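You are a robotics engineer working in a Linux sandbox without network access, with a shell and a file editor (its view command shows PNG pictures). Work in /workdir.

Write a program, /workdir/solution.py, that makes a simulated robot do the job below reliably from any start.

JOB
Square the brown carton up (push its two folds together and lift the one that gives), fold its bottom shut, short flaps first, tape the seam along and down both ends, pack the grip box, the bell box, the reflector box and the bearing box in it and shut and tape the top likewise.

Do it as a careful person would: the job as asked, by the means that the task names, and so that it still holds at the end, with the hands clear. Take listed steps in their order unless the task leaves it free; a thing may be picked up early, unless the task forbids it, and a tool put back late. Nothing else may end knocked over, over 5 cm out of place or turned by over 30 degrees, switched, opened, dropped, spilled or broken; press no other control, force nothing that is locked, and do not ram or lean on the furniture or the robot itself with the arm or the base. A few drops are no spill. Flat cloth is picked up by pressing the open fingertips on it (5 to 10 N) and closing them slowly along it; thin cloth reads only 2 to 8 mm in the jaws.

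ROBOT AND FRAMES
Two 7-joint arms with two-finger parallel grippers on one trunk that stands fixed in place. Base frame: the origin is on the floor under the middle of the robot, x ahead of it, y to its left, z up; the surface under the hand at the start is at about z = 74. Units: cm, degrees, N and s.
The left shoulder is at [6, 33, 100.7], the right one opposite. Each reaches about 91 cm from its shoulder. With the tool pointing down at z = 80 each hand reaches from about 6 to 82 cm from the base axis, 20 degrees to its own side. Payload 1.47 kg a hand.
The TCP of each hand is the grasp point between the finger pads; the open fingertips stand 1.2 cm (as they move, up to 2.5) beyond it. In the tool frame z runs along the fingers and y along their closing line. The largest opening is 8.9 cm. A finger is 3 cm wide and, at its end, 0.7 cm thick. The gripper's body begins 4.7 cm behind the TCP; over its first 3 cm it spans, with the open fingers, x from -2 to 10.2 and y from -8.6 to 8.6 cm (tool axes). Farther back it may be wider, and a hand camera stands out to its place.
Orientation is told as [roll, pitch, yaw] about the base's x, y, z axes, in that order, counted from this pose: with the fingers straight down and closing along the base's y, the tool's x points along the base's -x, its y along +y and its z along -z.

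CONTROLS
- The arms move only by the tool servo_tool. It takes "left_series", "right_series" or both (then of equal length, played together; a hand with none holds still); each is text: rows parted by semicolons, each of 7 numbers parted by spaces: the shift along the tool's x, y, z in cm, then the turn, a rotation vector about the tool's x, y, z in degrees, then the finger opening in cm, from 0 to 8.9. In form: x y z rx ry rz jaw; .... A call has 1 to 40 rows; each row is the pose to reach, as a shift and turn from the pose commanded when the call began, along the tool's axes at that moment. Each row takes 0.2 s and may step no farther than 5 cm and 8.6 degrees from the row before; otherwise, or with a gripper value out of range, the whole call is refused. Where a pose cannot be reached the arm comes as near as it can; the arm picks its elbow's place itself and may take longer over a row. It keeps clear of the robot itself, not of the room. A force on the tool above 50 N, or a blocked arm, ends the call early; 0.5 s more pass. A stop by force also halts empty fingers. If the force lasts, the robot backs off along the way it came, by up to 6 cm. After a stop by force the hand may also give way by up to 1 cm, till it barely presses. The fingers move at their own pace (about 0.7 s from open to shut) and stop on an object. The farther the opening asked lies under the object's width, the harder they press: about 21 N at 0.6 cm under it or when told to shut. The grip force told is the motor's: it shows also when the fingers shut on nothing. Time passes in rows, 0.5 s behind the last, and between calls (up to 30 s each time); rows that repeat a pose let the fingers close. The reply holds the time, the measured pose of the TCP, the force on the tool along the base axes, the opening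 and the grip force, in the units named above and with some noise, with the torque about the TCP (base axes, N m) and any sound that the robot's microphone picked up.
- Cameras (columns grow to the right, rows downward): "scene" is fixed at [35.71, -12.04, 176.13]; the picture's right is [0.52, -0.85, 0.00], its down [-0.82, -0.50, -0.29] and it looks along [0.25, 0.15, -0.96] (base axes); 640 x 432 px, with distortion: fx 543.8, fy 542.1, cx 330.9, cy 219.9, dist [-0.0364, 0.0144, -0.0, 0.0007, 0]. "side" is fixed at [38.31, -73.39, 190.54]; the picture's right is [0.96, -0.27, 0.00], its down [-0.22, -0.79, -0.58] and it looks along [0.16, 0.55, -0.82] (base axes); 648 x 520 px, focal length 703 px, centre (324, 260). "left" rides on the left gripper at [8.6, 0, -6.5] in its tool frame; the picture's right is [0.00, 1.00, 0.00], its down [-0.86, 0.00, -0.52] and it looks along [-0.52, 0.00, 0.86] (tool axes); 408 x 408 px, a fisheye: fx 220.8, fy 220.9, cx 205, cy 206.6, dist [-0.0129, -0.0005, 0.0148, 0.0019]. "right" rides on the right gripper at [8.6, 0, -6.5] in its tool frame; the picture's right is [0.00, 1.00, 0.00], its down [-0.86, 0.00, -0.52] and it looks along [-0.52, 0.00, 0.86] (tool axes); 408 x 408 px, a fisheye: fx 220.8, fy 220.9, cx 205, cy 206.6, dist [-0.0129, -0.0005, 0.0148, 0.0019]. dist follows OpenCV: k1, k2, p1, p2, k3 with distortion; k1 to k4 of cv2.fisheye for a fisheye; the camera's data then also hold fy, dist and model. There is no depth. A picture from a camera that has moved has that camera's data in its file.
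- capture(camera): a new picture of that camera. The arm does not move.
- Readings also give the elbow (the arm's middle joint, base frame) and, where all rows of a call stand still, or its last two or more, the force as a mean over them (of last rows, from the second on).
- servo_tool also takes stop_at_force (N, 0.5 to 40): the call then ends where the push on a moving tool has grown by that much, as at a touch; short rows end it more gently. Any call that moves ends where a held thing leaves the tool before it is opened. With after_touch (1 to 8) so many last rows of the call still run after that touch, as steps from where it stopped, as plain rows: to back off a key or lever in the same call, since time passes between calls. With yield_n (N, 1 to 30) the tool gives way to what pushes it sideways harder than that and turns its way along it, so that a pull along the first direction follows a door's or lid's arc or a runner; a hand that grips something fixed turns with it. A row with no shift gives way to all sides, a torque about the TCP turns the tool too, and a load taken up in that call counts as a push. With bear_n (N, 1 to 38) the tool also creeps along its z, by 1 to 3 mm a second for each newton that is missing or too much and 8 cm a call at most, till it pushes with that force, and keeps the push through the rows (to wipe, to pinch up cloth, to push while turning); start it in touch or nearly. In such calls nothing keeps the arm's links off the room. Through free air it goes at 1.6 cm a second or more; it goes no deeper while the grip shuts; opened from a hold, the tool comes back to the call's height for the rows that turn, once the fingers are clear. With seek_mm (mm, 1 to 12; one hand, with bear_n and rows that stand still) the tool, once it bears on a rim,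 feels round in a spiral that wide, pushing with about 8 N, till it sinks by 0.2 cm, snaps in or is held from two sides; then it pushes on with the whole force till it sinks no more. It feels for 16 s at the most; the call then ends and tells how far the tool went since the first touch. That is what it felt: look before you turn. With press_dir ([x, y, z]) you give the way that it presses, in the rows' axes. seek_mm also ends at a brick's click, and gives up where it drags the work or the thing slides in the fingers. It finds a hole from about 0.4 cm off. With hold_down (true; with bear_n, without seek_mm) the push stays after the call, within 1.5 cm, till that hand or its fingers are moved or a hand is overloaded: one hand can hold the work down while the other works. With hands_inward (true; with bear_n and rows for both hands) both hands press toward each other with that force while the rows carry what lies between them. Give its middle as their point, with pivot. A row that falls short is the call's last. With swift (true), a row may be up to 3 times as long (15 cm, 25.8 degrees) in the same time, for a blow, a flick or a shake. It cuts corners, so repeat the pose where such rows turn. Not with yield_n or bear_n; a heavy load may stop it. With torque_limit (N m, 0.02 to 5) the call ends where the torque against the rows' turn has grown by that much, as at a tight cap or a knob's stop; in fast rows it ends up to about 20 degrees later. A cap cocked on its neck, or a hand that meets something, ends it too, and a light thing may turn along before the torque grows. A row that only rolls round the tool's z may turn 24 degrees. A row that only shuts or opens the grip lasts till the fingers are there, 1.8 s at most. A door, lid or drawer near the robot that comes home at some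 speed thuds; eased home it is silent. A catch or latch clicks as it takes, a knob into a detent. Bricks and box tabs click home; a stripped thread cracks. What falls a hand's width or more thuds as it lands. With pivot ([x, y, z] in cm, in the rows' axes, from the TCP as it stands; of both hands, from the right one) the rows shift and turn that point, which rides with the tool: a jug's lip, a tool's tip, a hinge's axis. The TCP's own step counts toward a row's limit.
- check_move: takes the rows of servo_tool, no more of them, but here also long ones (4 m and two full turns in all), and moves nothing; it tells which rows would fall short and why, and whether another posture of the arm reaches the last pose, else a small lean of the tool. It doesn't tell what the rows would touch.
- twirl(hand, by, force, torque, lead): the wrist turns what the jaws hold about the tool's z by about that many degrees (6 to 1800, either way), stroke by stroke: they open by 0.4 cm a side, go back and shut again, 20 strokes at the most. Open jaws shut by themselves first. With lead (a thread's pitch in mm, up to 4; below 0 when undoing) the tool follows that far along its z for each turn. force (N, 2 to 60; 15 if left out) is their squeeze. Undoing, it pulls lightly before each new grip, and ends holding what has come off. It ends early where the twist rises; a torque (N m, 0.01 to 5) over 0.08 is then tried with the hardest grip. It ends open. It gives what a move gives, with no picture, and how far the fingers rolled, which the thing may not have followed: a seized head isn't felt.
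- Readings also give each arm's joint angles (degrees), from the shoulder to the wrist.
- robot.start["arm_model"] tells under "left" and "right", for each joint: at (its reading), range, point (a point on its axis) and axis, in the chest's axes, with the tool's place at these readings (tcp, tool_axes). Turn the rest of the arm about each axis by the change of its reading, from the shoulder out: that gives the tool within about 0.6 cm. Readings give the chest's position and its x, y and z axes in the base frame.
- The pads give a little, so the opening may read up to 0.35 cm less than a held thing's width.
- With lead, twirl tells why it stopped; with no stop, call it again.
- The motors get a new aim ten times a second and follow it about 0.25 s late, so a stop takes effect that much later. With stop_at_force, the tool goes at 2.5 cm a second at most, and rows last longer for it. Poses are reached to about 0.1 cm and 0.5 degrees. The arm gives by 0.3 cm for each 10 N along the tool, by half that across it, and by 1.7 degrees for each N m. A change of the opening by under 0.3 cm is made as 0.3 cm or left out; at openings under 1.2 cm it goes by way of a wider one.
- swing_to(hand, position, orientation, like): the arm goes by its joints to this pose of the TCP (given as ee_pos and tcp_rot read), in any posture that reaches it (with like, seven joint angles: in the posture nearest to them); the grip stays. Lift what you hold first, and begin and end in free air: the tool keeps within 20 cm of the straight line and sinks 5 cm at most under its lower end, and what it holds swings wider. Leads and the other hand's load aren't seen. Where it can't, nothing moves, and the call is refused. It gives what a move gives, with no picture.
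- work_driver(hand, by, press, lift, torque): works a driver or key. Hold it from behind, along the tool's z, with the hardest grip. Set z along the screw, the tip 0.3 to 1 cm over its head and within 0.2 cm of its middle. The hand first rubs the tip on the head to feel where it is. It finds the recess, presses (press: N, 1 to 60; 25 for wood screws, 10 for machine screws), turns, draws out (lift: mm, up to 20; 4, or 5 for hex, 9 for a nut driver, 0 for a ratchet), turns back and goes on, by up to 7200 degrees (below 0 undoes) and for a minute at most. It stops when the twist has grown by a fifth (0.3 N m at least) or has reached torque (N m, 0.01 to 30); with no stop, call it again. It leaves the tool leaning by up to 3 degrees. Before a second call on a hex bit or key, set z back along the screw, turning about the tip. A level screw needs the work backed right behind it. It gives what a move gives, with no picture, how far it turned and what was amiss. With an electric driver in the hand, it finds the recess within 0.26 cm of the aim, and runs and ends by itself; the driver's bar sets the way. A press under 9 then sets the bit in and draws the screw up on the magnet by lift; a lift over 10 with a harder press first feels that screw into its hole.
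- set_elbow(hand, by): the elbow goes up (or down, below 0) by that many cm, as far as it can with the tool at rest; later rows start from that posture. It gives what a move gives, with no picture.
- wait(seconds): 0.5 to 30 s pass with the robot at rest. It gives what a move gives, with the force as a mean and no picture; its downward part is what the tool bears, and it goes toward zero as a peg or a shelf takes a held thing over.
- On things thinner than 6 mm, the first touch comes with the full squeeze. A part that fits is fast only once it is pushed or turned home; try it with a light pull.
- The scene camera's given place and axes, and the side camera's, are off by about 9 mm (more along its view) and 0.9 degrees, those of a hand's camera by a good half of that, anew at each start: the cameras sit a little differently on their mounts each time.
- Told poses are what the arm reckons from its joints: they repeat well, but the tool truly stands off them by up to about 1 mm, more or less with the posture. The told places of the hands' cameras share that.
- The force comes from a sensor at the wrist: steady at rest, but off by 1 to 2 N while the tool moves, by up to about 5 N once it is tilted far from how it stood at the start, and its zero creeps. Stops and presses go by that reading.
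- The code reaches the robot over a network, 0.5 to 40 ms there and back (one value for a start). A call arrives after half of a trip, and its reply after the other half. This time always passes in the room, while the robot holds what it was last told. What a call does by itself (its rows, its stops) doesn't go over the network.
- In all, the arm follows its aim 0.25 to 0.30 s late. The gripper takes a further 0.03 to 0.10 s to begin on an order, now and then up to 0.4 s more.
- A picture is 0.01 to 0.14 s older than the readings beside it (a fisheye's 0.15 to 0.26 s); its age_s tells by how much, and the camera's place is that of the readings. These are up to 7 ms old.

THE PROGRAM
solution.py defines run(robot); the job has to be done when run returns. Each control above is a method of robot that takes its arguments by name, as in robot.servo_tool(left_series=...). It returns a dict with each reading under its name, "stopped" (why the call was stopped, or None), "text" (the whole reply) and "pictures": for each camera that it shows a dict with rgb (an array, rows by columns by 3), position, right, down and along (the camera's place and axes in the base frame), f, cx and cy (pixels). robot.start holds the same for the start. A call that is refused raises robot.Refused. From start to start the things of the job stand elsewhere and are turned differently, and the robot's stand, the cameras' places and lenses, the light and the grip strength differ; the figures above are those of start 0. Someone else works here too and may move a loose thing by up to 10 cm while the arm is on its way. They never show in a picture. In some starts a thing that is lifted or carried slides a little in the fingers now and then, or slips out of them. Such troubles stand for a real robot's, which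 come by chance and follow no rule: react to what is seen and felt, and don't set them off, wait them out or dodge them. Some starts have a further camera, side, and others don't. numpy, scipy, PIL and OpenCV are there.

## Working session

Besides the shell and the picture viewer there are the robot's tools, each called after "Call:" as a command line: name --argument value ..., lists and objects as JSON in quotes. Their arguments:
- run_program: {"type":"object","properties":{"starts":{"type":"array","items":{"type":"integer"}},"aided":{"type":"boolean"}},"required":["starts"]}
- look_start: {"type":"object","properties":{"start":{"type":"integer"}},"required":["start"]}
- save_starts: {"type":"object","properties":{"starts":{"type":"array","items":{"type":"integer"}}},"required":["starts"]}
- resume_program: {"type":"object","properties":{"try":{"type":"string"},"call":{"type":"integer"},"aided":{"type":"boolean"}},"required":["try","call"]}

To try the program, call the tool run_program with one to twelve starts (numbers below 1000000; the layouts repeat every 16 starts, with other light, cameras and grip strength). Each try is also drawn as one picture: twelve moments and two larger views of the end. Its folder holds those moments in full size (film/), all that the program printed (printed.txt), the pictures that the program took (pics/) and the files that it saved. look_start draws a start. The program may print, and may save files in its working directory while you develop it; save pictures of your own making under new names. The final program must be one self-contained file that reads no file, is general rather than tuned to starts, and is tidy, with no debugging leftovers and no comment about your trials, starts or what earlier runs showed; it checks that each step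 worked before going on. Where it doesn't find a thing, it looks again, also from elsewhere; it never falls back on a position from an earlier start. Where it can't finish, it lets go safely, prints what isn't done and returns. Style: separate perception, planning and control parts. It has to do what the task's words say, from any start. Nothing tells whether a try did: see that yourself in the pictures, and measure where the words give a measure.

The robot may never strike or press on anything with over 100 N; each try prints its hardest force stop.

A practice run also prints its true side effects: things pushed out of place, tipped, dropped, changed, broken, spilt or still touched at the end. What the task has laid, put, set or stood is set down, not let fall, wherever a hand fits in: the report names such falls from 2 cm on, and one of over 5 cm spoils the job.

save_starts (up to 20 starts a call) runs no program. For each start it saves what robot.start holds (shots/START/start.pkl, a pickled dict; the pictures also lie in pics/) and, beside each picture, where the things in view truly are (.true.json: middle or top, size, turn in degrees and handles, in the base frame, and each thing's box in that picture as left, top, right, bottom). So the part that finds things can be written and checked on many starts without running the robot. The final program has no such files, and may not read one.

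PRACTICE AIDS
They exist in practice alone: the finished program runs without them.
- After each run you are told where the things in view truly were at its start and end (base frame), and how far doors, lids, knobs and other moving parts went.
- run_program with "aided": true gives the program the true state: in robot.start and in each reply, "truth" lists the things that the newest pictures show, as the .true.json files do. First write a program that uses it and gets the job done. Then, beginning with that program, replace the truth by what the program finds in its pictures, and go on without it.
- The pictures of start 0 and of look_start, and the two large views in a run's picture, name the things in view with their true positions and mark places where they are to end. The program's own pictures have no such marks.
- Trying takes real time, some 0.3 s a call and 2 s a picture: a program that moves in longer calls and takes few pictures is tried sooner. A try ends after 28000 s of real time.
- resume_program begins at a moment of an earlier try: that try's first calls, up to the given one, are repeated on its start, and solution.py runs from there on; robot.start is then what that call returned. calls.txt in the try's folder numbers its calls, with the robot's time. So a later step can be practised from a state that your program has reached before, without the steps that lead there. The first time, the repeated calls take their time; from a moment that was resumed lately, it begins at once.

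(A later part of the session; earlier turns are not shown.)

View /tmp/m0.png

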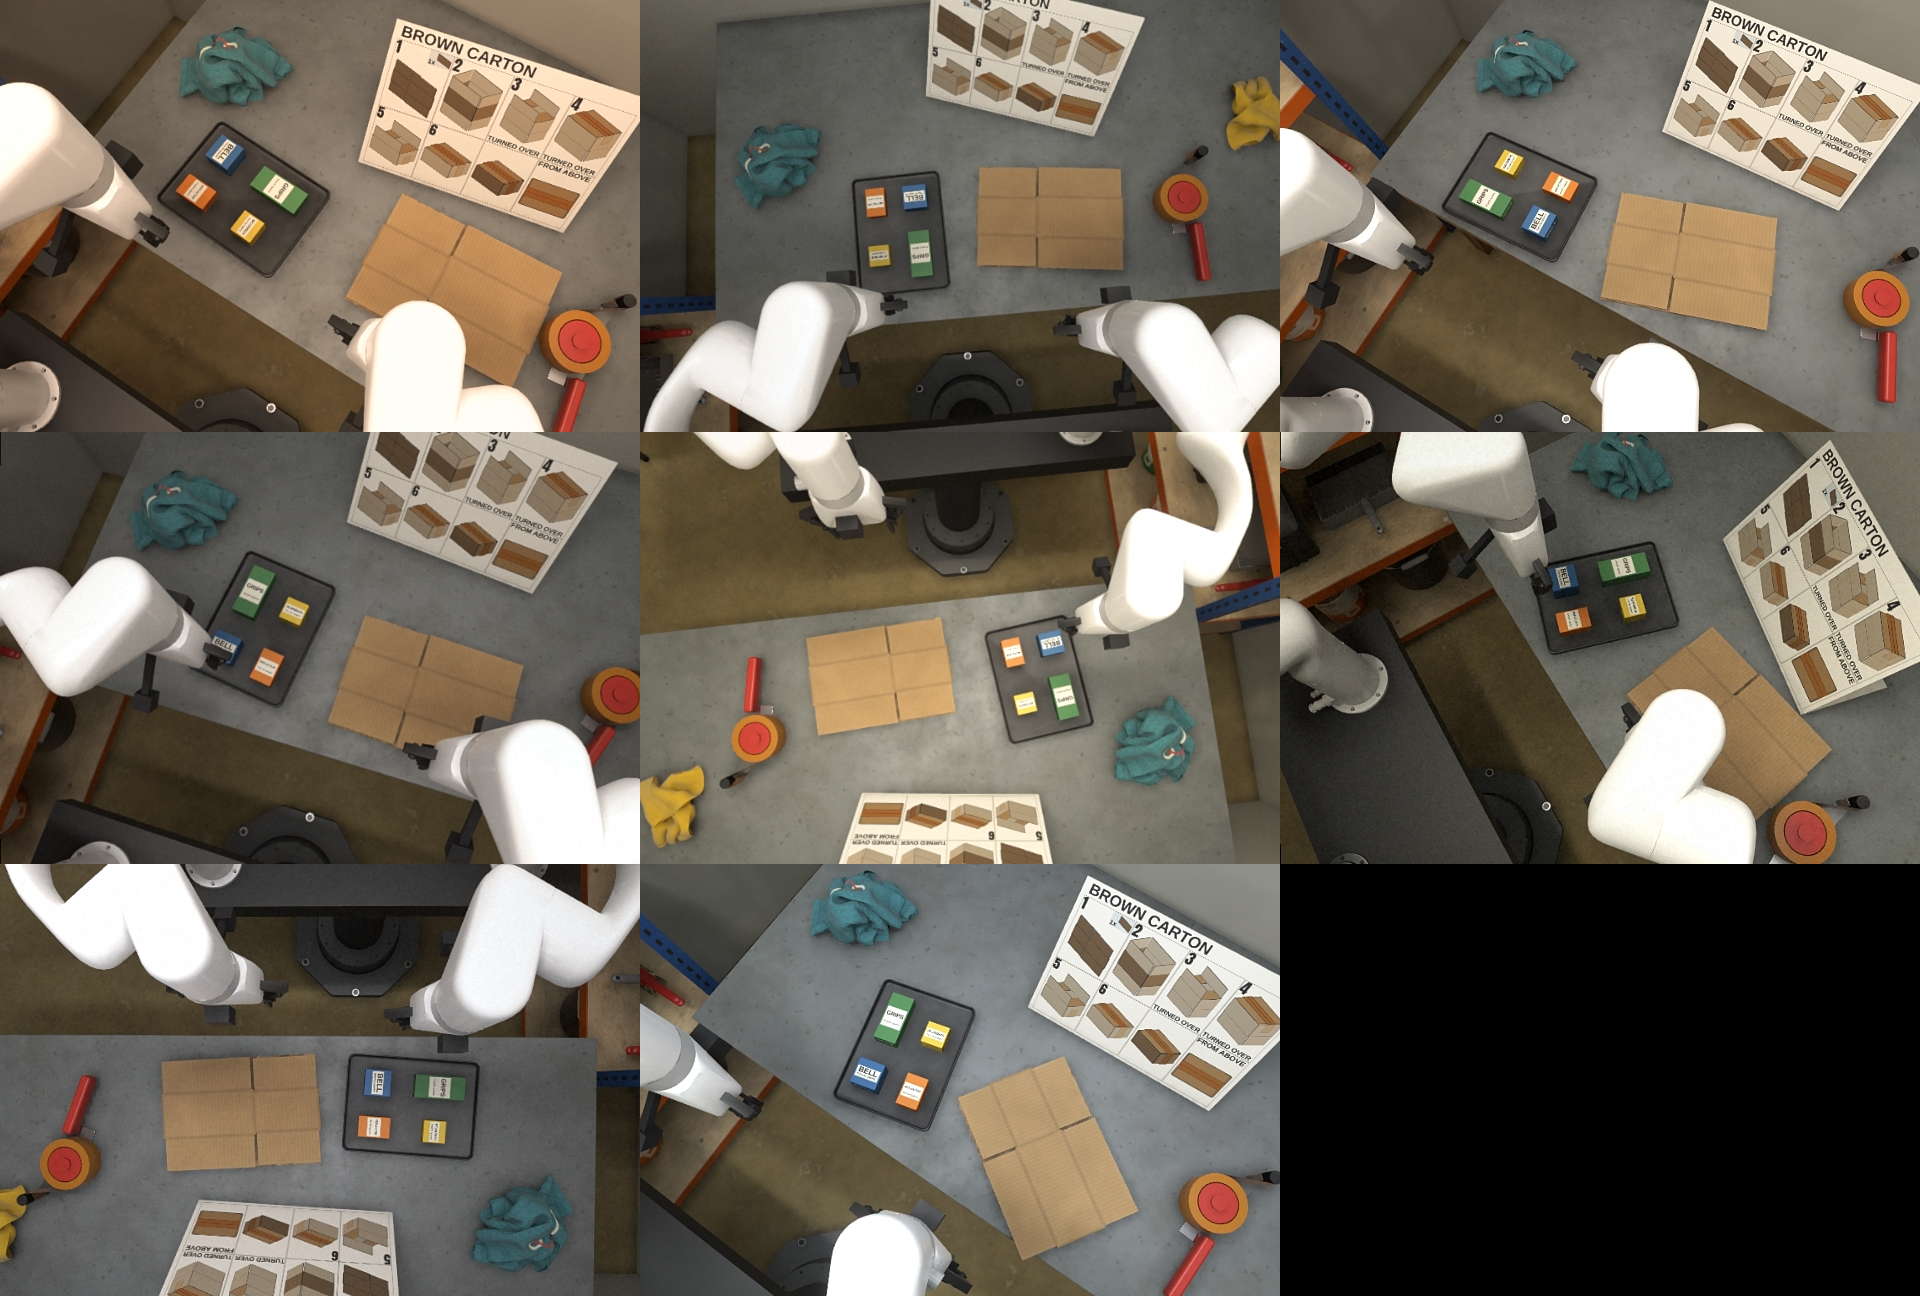

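View /tmp/m1.png

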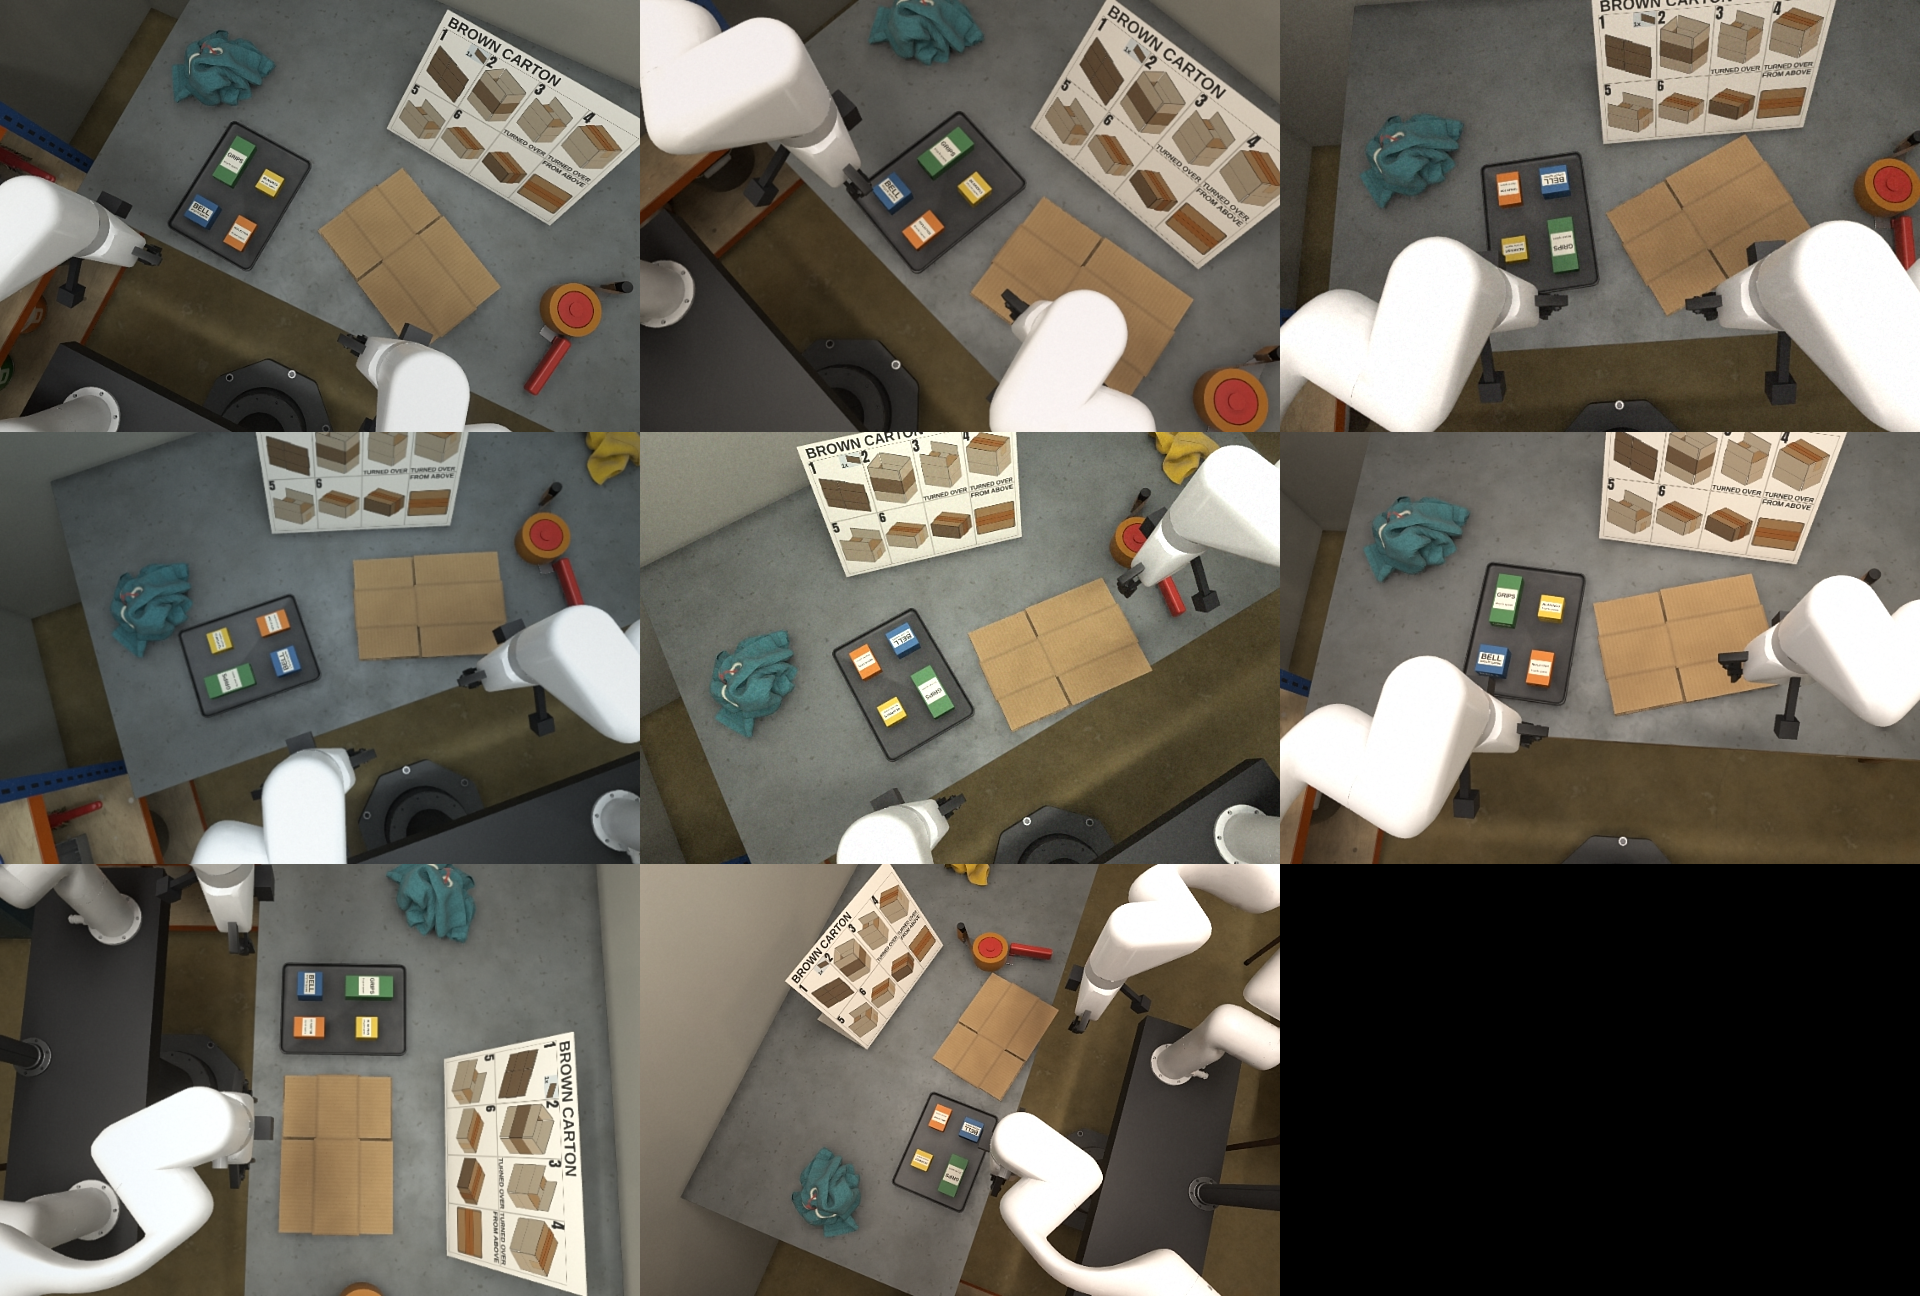

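```bash
cd /workdir; cat > /tmp/tab.py <<'E'
import json,glob,pickle,numpy as np
for i in range(16):
    th={}
    for f in glob.glob(f'shots/{i}/pics/*.true.json'):
        for t in json.load(open(f))['things']: th[t['name']]=t
    s=pickle.load(open(f'shots/{i}/start.pkl','rb'))
    print('---',i,list(s['pictures']),s['left_ee_pos'],s['left_tcp_rot'],s['right_ee_pos'],s['right_tcp_rot'],s['chest position'], s['pictures']['scene']['position'], round(s['pictures']['scene']['f']))
    for n in ['brown carton inside','red tape gun','black spares tray','grip box']:
        t=th.get(n)
        if t: print('   ',n,{k:v for k,v in t.items() if k in('centre','top','size','yaw','handles','foot_top_z')})
    for n in ['brown carton left wall','brown carton back wall']:
        t=th.get(n)
        if t: print('   ',n,{k:v for k,v in t.items() if k in('centre','pivot','axis','now')})
    if i==0: print(sorted(th))
    else: 
        ex=set(th)-names
        if ex: print('   extra',ex)
    if i==0: names=set(th)
E
python3 /tmp/tab.py
```

```text
--- 0 ['scene', 'right', 'left', 'side'] [40.91, 21.61, 107.37] [0.0, 0.0, 0.0] [43.27, -16.46, 103.37] [0.0, 0.0, 0.0] [-0.0, 0.0, 100.69] [ 35.71 -12.04 176.13] 544
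    brown carton inside {'top': [59.3, -15.4, 81.3], 'size': [18.8, 12.8], 'yaw': -87.0}
    red tape gun {'centre': [62.0, -46.3, 76.9], 'size': [30.7, 12.5, 5.8], 'yaw': 7.0, 'foot_top_z': [74.0, 79.8], 'handles': [[53.0, -49.2, 76.9]]}
    black spares tray {'centre': [57.8, 21.1, 74.7], 'size': [21.0, 28.0, 1.4], 'yaw': 177.0, 'foot_top_z': [74.0, 75.4]}
    grip box {'centre': [62.0, 15.3, 75.9], 'size': [4.8, 10.4, 3.0], 'yaw': 177.0, 'foot_top_z': [74.4, 77.4]}
    brown carton left wall {'centre': [63.4, -12.2, 74.8], 'axis': [-1.0, -0.05, 0.0], 'pivot': [63.7, -19.2, 74.9], 'now': 2.0}
    brown carton back wall {'centre': [64.2, -29.2, 75.1], 'axis': [-1.0, -0.05, 0.0], 'pivot': [64.7, -39.2, 74.9], 'now': 178.0}
['bearing box', 'bell box', 'black spares tray', 'brown carton back bottom flap', 'brown carton back top flap', 'brown carton back wall', 'brown carton front bottom flap', 'brown carton front top flap', 'brown carton inside', 'brown carton left bottom flap', 'brown carton left top flap', 'brown carton left wall', 'grip box', 'red tape gun', 'reflector box']
--- 1 ['scene', 'right', 'left', 'side'] [44.41, 13.0, 104.82] [-0.1, -0.1, 0.0] [38.82, -25.14, 105.34] [0.0, 0.0, 0.0] [0.01, 0.01, 100.7] [ 44.68  -5.89 178.86] 452
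    brown carton inside {'top': [57.5, -17.1, 81.3], 'size': [18.8, 12.8], 'yaw': -96.0}
    black spares tray {'centre': [60.3, 10.6, 74.7], 'size': [21.0, 28.0, 1.4], 'yaw': 91.0, 'foot_top_z': [74.0, 75.4]}
    grip box {'centre': [54.9, 6.0, 75.9], 'size': [4.8, 10.4, 3.0], 'yaw': 91.0, 'foot_top_z': [74.4, 77.4]}
    brown carton left wall {'centre': [62.1, -14.6, 74.8], 'axis': [-0.99, 0.11, 0.0], 'pivot': [61.3, -21.5, 74.9], 'now': 2.0}
    brown carton back wall {'centre': [60.1, -31.4, 75.1], 'axis': [-0.99, 0.11, 0.0], 'pivot': [59.0, -41.4, 74.9], 'now': 178.0}
   extra {'brown carton right bottom flap', 'brown carton right top flap', 'brown carton right wall'}
--- 2 ['scene', 'right', 'left', 'side'] [38.05, 26.36, 108.39] [-0.1, 0.0, 0.1] [37.31, -11.86, 107.97] [0.0, 0.0, 0.0] [0.01, -0.0, 100.7] [ 35.69  -8.7  175.61] 502
    brown carton inside {'top': [60.6, -5.6, 81.3], 'size': [18.8, 12.8], 'yaw': -72.0}
    black spares tray {'centre': [61.9, 27.5, 74.7], 'size': [21.0, 28.0, 1.4], 'yaw': 3.0, 'foot_top_z': [74.0, 75.4]}
    grip box {'centre': [57.1, 32.8, 75.9], 'size': [4.8, 10.4, 3.0], 'yaw': 3.0, 'foot_top_z': [74.4, 77.4]}
    brown carton left wall {'centre': [63.7, -1.4, 74.8], 'axis': [-0.95, -0.3, 0.0], 'pivot': [65.8, -8.1, 74.9], 'now': 2.0}
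   extra {'brown carton right bottom flap'}
--- 3 ['scene', 'right', 'left', 'side'] [47.92, 23.55, 99.44] [0.0, -0.1, 0.1] [42.27, -18.85, 107.57] [0.0, -0.1, -0.1] [0.0, -0.0, 100.7] [ 37.28  -2.38 175.57] 512
    brown carton inside {'top': [53.0, -9.5, 81.3], 'size': [18.8, 12.8], 'yaw': -92.0}
    black spares tray {'centre': [60.8, 18.8, 74.7], 'size': [21.0, 28.0, 1.4], 'yaw': -98.0, 'foot_top_z': [74.0, 75.4]}
    grip box {'centre': [66.8, 22.6, 75.9], 'size': [4.8, 10.4, 3.0], 'yaw': -98.0, 'foot_top_z': [74.4, 77.4]}
    brown carton left wall {'centre': [57.4, -6.6, 74.8], 'axis': [-1.0, 0.04, 0.0], 'pivot': [57.1, -13.6, 74.9], 'now': 2.0}
    brown carton back wall {'centre': [56.6, -23.6, 75.1], 'axis': [-1.0, 0.04, 0.0], 'pivot': [56.2, -33.6, 74.9], 'now': 178.0}
   extra {'teal painting t-shirt', 'brown carton'}
--- 4 ['scene', 'right', 'left', 'side'] [63.03, 21.69, 97.92] [0.0, 0.0, 0.0] [42.24, -18.88, 107.14] [0.0, -0.1, 0.0] [0.01, 0.01, 100.7] [ 73.55  -3.14 178.11] 430
    brown carton inside {'top': [61.8, -18.0, 81.3], 'size': [18.8, 12.8], 'yaw': -87.0}
    black spares tray {'centre': [71.4, 13.3, 74.7], 'size': [21.0, 28.0, 1.4], 'yaw': -83.0, 'foot_top_z': [74.0, 75.4]}
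    grip box {'centre': [76.4, 18.4, 75.9], 'size': [4.8, 10.4, 3.0], 'yaw': -83.0, 'foot_top_z': [74.4, 77.4]}
    brown carton left wall {'centre': [65.9, -14.8, 74.8], 'axis': [-1.0, -0.05, 0.0], 'pivot': [66.2, -21.8, 74.9], 'now': 2.0}
    brown carton back wall {'centre': [66.7, -31.8, 75.1], 'axis': [-1.0, -0.05, 0.0], 'pivot': [67.2, -41.8, 74.9], 'now': 178.0}
   extra {'teal painting t-shirt', 'brown carton right bottom flap', 'brown carton', 'brown carton right wall'}
--- 5 ['scene', 'right', 'left', 'side'] [44.48, 23.25, 100.59] [0.1, 0.0, 0.1] [43.91, -14.72, 101.8] [0.0, 0.0, 0.0] [0.0, 0.0, 100.71] [ 34.71 -18.74 174.55] 514
    brown carton inside {'top': [59.1, -6.7, 81.3], 'size': [18.8, 12.8], 'yaw': -83.0}
    red tape gun {'centre': [59.6, -38.9, 76.9], 'size': [30.7, 12.5, 5.8], 'yaw': 22.0, 'foot_top_z': [74.0, 79.8], 'handles': [[51.6, -44.1, 76.9]]}
    black spares tray {'centre': [58.3, 22.8, 74.7], 'size': [21.0, 28.0, 1.4], 'yaw': -108.0, 'foot_top_z': [74.0, 75.4]}
    grip box {'centre': [65.0, 25.3, 75.9], 'size': [4.8, 10.4, 3.0], 'yaw': -108.0, 'foot_top_z': [74.4, 77.4]}
    brown carton left wall {'centre': [62.9, -3.3, 74.8], 'axis': [-0.99, -0.12, 0.0], 'pivot': [63.8, -10.2, 74.9], 'now': 2.0}
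    brown carton back wall {'centre': [64.9, -20.1, 75.1], 'axis': [-0.99, -0.12, 0.0], 'pivot': [66.1, -30.1, 74.9], 'now': 178.0}
   extra {'brown carton'}
--- 6 ['scene', 'right', 'left', 'side'] [45.11, 10.13, 103.77] [0.0, 0.1, 0.1] [41.52, -20.4, 103.31] [0.0, 0.0, 0.1] [-0.0, 0.0, 100.69] [ 55.26  -3.46 174.28] 467
    brown carton inside {'top': [56.6, -19.6, 81.3], 'size': [18.8, 12.8], 'yaw': -86.0}
    black spares tray {'centre': [59.6, 10.1, 74.7], 'size': [21.0, 28.0, 1.4], 'yaw': -4.0, 'foot_top_z': [74.0, 75.4]}
    grip box {'centre': [55.5, 15.9, 75.9], 'size': [4.8, 10.4, 3.0], 'yaw': -4.0, 'foot_top_z': [74.4, 77.4]}
    brown carton left wall {'centre': [60.7, -16.3, 74.8], 'axis': [-1.0, -0.06, 0.0], 'pivot': [61.1, -23.3, 74.9], 'now': 2.0}
    brown carton back wall {'centre': [61.7, -33.3, 75.1], 'axis': [-1.0, -0.06, 0.0], 'pivot': [62.4, -43.2, 74.9], 'now': 178.0}
   extra {'brown carton right bottom flap', 'brown carton', 'brown carton right wall'}
--- 7 ['scene', 'right', 'left', 'side'] [44.03, 14.31, 106.56] [0.0, 0.0, 0.1] [42.06, -19.34, 104.59] [0.0, -0.1, 0.0] [-0.01, -0.01, 100.7] [ 49.11 -24.78 175.22] 512
    brown carton inside {'top': [67.2, -20.0, 81.3], 'size': [18.8, 12.8], 'yaw': -124.0}
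    black spares tray {'centre': [68.5, 6.4, 74.7], 'size': [21.0, 28.0, 1.4], 'yaw': -77.0, 'foot_top_z': [74.0, 75.4]}
    grip box {'centre': [72.8, 12.0, 75.9], 'size': [4.8, 10.4, 3.0], 'yaw': -77.0, 'foot_top_z': [74.4, 77.4]}
    brown carton left wall {'centre': [72.3, -19.9, 74.8], 'axis': [-0.83, 0.56, 0.0], 'pivot': [68.4, -25.7, 74.9], 'now': 2.0}
    brown carton back wall {'centre': [62.8, -34.0, 75.1], 'axis': [-0.83, 0.56, 0.0], 'pivot': [57.1, -42.2, 74.9], 'now': 178.0}
   extra {'brown carton right bottom flap', 'brown carton right wall'}
--- 8 ['scene', 'right', 'left', 'side'] [42.82, 31.84, 102.76] [0.0, 0.0, 0.0] [44.55, -12.63, 105.67] [0.0, 0.0, 0.0] [-0.0, 0.0, 100.68] [ 46.54  -0.79 180.04] 487
    brown carton inside {'top': [63.7, -4.3, 81.3], 'size': [18.8, 12.8], 'yaw': -117.0}
    black spares tray {'centre': [61.3, 26.5, 74.7], 'size': [21.0, 28.0, 1.4], 'yaw': -94.0, 'foot_top_z': [74.0, 75.4]}
    grip box {'centre': [67.0, 30.7, 75.9], 'size': [4.8, 10.4, 3.0], 'yaw': -94.0, 'foot_top_z': [74.4, 77.4]}
    brown carton left wall {'centre': [68.8, -3.6, 74.8], 'axis': [-0.89, 0.46, 0.0], 'pivot': [65.6, -9.8, 74.9], 'now': 2.0}
    brown carton back wall {'centre': [61.0, -18.7, 75.1], 'axis': [-0.89, 0.46, 0.0], 'pivot': [56.4, -27.6, 74.9], 'now': 178.0}
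   extra {'brown carton right bottom flap', 'brown carton'}
--- 9 ['scene', 'right', 'left', 'side'] [43.98, 14.46, 105.75] [0.0, 0.0, 0.1] [47.79, -22.09, 98.65] [0.0, 0.0, 0.1] [0.02, 0.0, 100.7] [ 39.15 -16.93 173.01] 539
    brown carton inside {'top': [55.9, -16.1, 81.3], 'size': [18.8, 12.8], 'yaw': -82.0}
    red tape gun {'centre': [62.6, -54.9, 76.9], 'size': [30.7, 12.5, 5.8], 'yaw': 26.0, 'foot_top_z': [74.0, 79.8], 'handles': [[55.0, -60.6, 76.9]]}
    black spares tray {'centre': [57.0, 10.9, 74.7], 'size': [21.0, 28.0, 1.4], 'yaw': -95.0, 'foot_top_z': [74.0, 75.4]}
    grip box {'centre': [62.9, 14.9, 75.9], 'size': [4.8, 10.4, 3.0], 'yaw': -95.0, 'foot_top_z': [74.4, 77.4]}
    brown carton left wall {'centre': [59.7, -12.6, 74.8], 'axis': [-0.99, -0.14, 0.0], 'pivot': [60.7, -19.5, 74.9], 'now': 2.0}
    brown carton back wall {'centre': [62.1, -29.4, 75.1], 'axis': [-0.99, -0.14, 0.0], 'pivot': [63.5, -39.3, 74.9], 'now': 178.0}
   extra {'brown carton'}
--- 10 ['scene', 'right', 'left', 'side'] [44.49, 12.83, 104.08] [0.0, -0.1, 0.0] [42.8, -17.66, 107.98] [0.0, 0.0, 0.0] [0.01, -0.0, 100.71] [ 38.36  -1.45 170.16] 491
    brown carton inside {'top': [55.1, -16.3, 81.3], 'size': [18.8, 12.8], 'yaw': -64.0}
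    black spares tray {'centre': [63.8, 13.0, 74.7], 'size': [21.0, 28.0, 1.4], 'yaw': 95.0, 'foot_top_z': [74.0, 75.4]}
    grip box {'centre': [58.7, 8.0, 75.9], 'size': [4.8, 10.4, 3.0], 'yaw': 95.0, 'foot_top_z': [74.4, 77.4]}
    brown carton left wall {'centre': [57.5, -11.7, 74.8], 'axis': [-0.9, -0.44, 0.0], 'pivot': [60.6, -18.0, 74.9], 'now': 2.0}
    brown carton back wall {'centre': [65.1, -27.0, 75.1], 'axis': [-0.9, -0.44, 0.0], 'pivot': [69.5, -35.9, 74.9], 'now': 178.0}
   extra {'brown carton'}
--- 11 ['scene', 'right', 'left', 'side'] [40.31, 22.74, 108.27] [0.0, 0.0, 0.0] [45.26, -9.58, 103.47] [0.0, 0.0, 0.0] [0.01, -0.02, 100.7] [ 45.47  17.58 179.04] 464
    brown carton inside {'top': [61.8, -3.2, 81.3], 'size': [18.8, 12.8], 'yaw': -106.0}
    black spares tray {'centre': [66.6, 31.3, 74.7], 'size': [21.0, 28.0, 1.4], 'yaw': 0.0, 'foot_top_z': [74.0, 75.4]}
    grip box {'centre': [62.1, 36.8, 75.9], 'size': [4.8, 10.4, 3.0], 'yaw': 0.0, 'foot_top_z': [74.4, 77.4]}
    brown carton left wall {'centre': [66.7, -1.4, 74.8], 'axis': [-0.96, 0.28, 0.0], 'pivot': [64.7, -8.2, 74.9], 'now': 2.0}
    brown carton back wall {'centre': [61.9, -17.8, 75.1], 'axis': [-0.96, 0.28, 0.0], 'pivot': [59.1, -27.4, 74.9], 'now': 178.0}
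   extra {'brown carton'}
--- 12 ['scene', 'right', 'left', 'side'] [42.13, 19.17, 101.14] [0.0, 0.0, 0.0] [57.42, -33.92, 101.12] [0.0, -0.1, 0.0] [0.02, -0.0, 100.7] [ 43.75   8.1  172.15] 462
    brown carton inside {'top': [54.0, -14.1, 81.3], 'size': [18.8, 12.8], 'yaw': -97.0}
    red tape gun {'centre': [66.1, -50.4, 76.9], 'size': [30.7, 12.5, 5.8], 'yaw': -13.0, 'foot_top_z': [74.0, 79.8], 'handles': [[56.6, -50.0, 76.9]]}
    black spares tray {'centre': [68.5, 11.3, 74.7], 'size': [21.0, 28.0, 1.4], 'yaw': 90.0, 'foot_top_z': [74.0, 75.4]}
    grip box {'centre': [63.1, 6.8, 75.9], 'size': [4.8, 10.4, 3.0], 'yaw': 90.0, 'foot_top_z': [74.4, 77.4]}
    brown carton left wall {'centre': [58.5, -11.6, 74.8], 'axis': [-0.99, 0.12, 0.0], 'pivot': [57.7, -18.6, 74.9], 'now': 2.0}
    brown carton back wall {'centre': [56.5, -28.5, 75.1], 'axis': [-0.99, 0.12, 0.0], 'pivot': [55.3, -38.4, 74.9], 'now': 178.0}
   extra {'brown carton'}
--- 13 ['scene', 'right', 'left', 'side'] [41.36, 20.78, 102.09] [0.0, 0.0, 0.1] [53.44, -18.3, 98.14] [-0.1, 0.0, 0.1] [-0.01, -0.01, 100.69] [ 34.96   3.77 171.95] 514
    brown carton inside {'top': [59.2, -3.4, 81.3], 'size': [18.8, 12.8], 'yaw': -76.0}
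    red tape gun {'centre': [65.5, -43.2, 76.9], 'size': [30.7, 12.5, 5.8], 'yaw': 9.0, 'foot_top_z': [74.0, 79.8], 'handles': [[56.5, -46.4, 76.9]]}
    black spares tray {'centre': [65.3, 23.4, 74.7], 'size': [21.0, 28.0, 1.4], 'yaw': -94.0, 'foot_top_z': [74.0, 75.4]}
    grip box {'centre': [71.1, 27.4, 75.9], 'size': [4.8, 10.4, 3.0], 'yaw': -94.0, 'foot_top_z': [74.4, 77.4]}
    brown carton left wall {'centre': [62.5, 0.6, 74.8], 'axis': [-0.97, -0.25, 0.0], 'pivot': [64.3, -6.2, 74.9], 'now': 2.0}
    brown carton back wall {'centre': [66.8, -15.8, 75.1], 'axis': [-0.97, -0.25, 0.0], 'pivot': [69.3, -25.5, 74.9], 'now': 178.0}
   extra {'brown carton'}
--- 14 ['scene', 'right', 'left', 'side'] [43.22, 16.6, 106.82] [0.0, 0.0, 0.1] [43.37, -16.04, 100.06] [0.0, 0.0, 0.1] [0.01, -0.01, 100.71] [ 57.22 -17.74 174.02] 456
    brown carton inside {'top': [54.2, -13.0, 81.3], 'size': [18.8, 12.8], 'yaw': -90.0}
    black spares tray {'centre': [59.5, 12.0, 74.7], 'size': [21.0, 28.0, 1.4], 'yaw': -90.0, 'foot_top_z': [74.0, 75.4]}
    grip box {'centre': [65.0, 16.5, 75.9], 'size': [4.8, 10.4, 3.0], 'yaw': -90.0, 'foot_top_z': [74.4, 77.4]}
    brown carton left wall {'centre': [58.5, -10.0, 74.8], 'axis': [-1.0, 0.0, 0.0], 'pivot': [58.5, -17.0, 74.9], 'now': 2.0}
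    brown carton back wall {'centre': [58.5, -27.0, 75.1], 'axis': [-1.0, 0.0, 0.0], 'pivot': [58.5, -37.0, 74.9], 'now': 178.0}
   extra {'brown carton right bottom flap', 'brown carton right wall'}
--- 15 ['scene', 'right', 'left', 'side'] [45.07, 10.23, 101.36] [-0.1, 0.0, 0.2] [39.51, -24.15, 104.75] [0.0, -0.1, 0.0] [-0.01, 0.0, 100.71] [ 49.97  17.42 175.93] 366
    brown carton inside {'top': [55.1, -16.9, 81.3], 'size': [18.8, 12.8], 'yaw': -103.0}
    black spares tray {'centre': [59.5, 12.5, 74.7], 'size': [21.0, 28.0, 1.4], 'yaw': -2.0, 'foot_top_z': [74.0, 75.4]}
    grip box {'centre': [55.2, 18.2, 75.9], 'size': [4.8, 10.4, 3.0], 'yaw': -2.0, 'foot_top_z': [74.4, 77.4]}
    brown carton left wall {'centre': [59.9, -14.9, 74.8], 'axis': [-0.97, 0.23, 0.0], 'pivot': [58.3, -21.8, 74.9], 'now': 2.0}
    brown carton back wall {'centre': [56.0, -31.5, 75.1], 'axis': [-0.97, 0.23, 0.0], 'pivot': [53.7, -41.2, 74.9], 'now': 178.0}
   extra {'brown carton right bottom flap', 'brown carton', 'brown carton right top flap', 'brown carton right wall'}
```

```bash
cd /workdir; python3 -c "
import cv2,numpy as np
a=cv2.imread('shots/0/pics/000_scene.png')
b=cv2.resize(a[10:240,350:640],None,fx=4.5,fy=4.5,interpolation=cv2.INTER_CUBIC)
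cv2.imwrite('/tmp/a.png',b)
ims=[]
for i,(x,y) in [(0,(520,250)),(2,(520,240)),(8,(510,250)),(7,(510,270)),(4,(50,200)),(6,(0,190)),(1,(480,130)),(11,(480,40))]:
    a=cv2.imread(f'shots/{i}/pics/000_scene.png')
    a=cv2.copyMakeBorder(a,0,100,0,100,cv2.BORDER_CONSTANT)
    ims.append(cv2.resize(a[y:y+170,x:x+130],None,fx=3.5,fy=3.5,interpolation=cv2.INTER_CUBIC))
cv2.imwrite('/tmp/b.png',np.vstack([np.hstack(ims[:4]),np.hstack(ims[4:])]))
"
```

```text
(no output)
```

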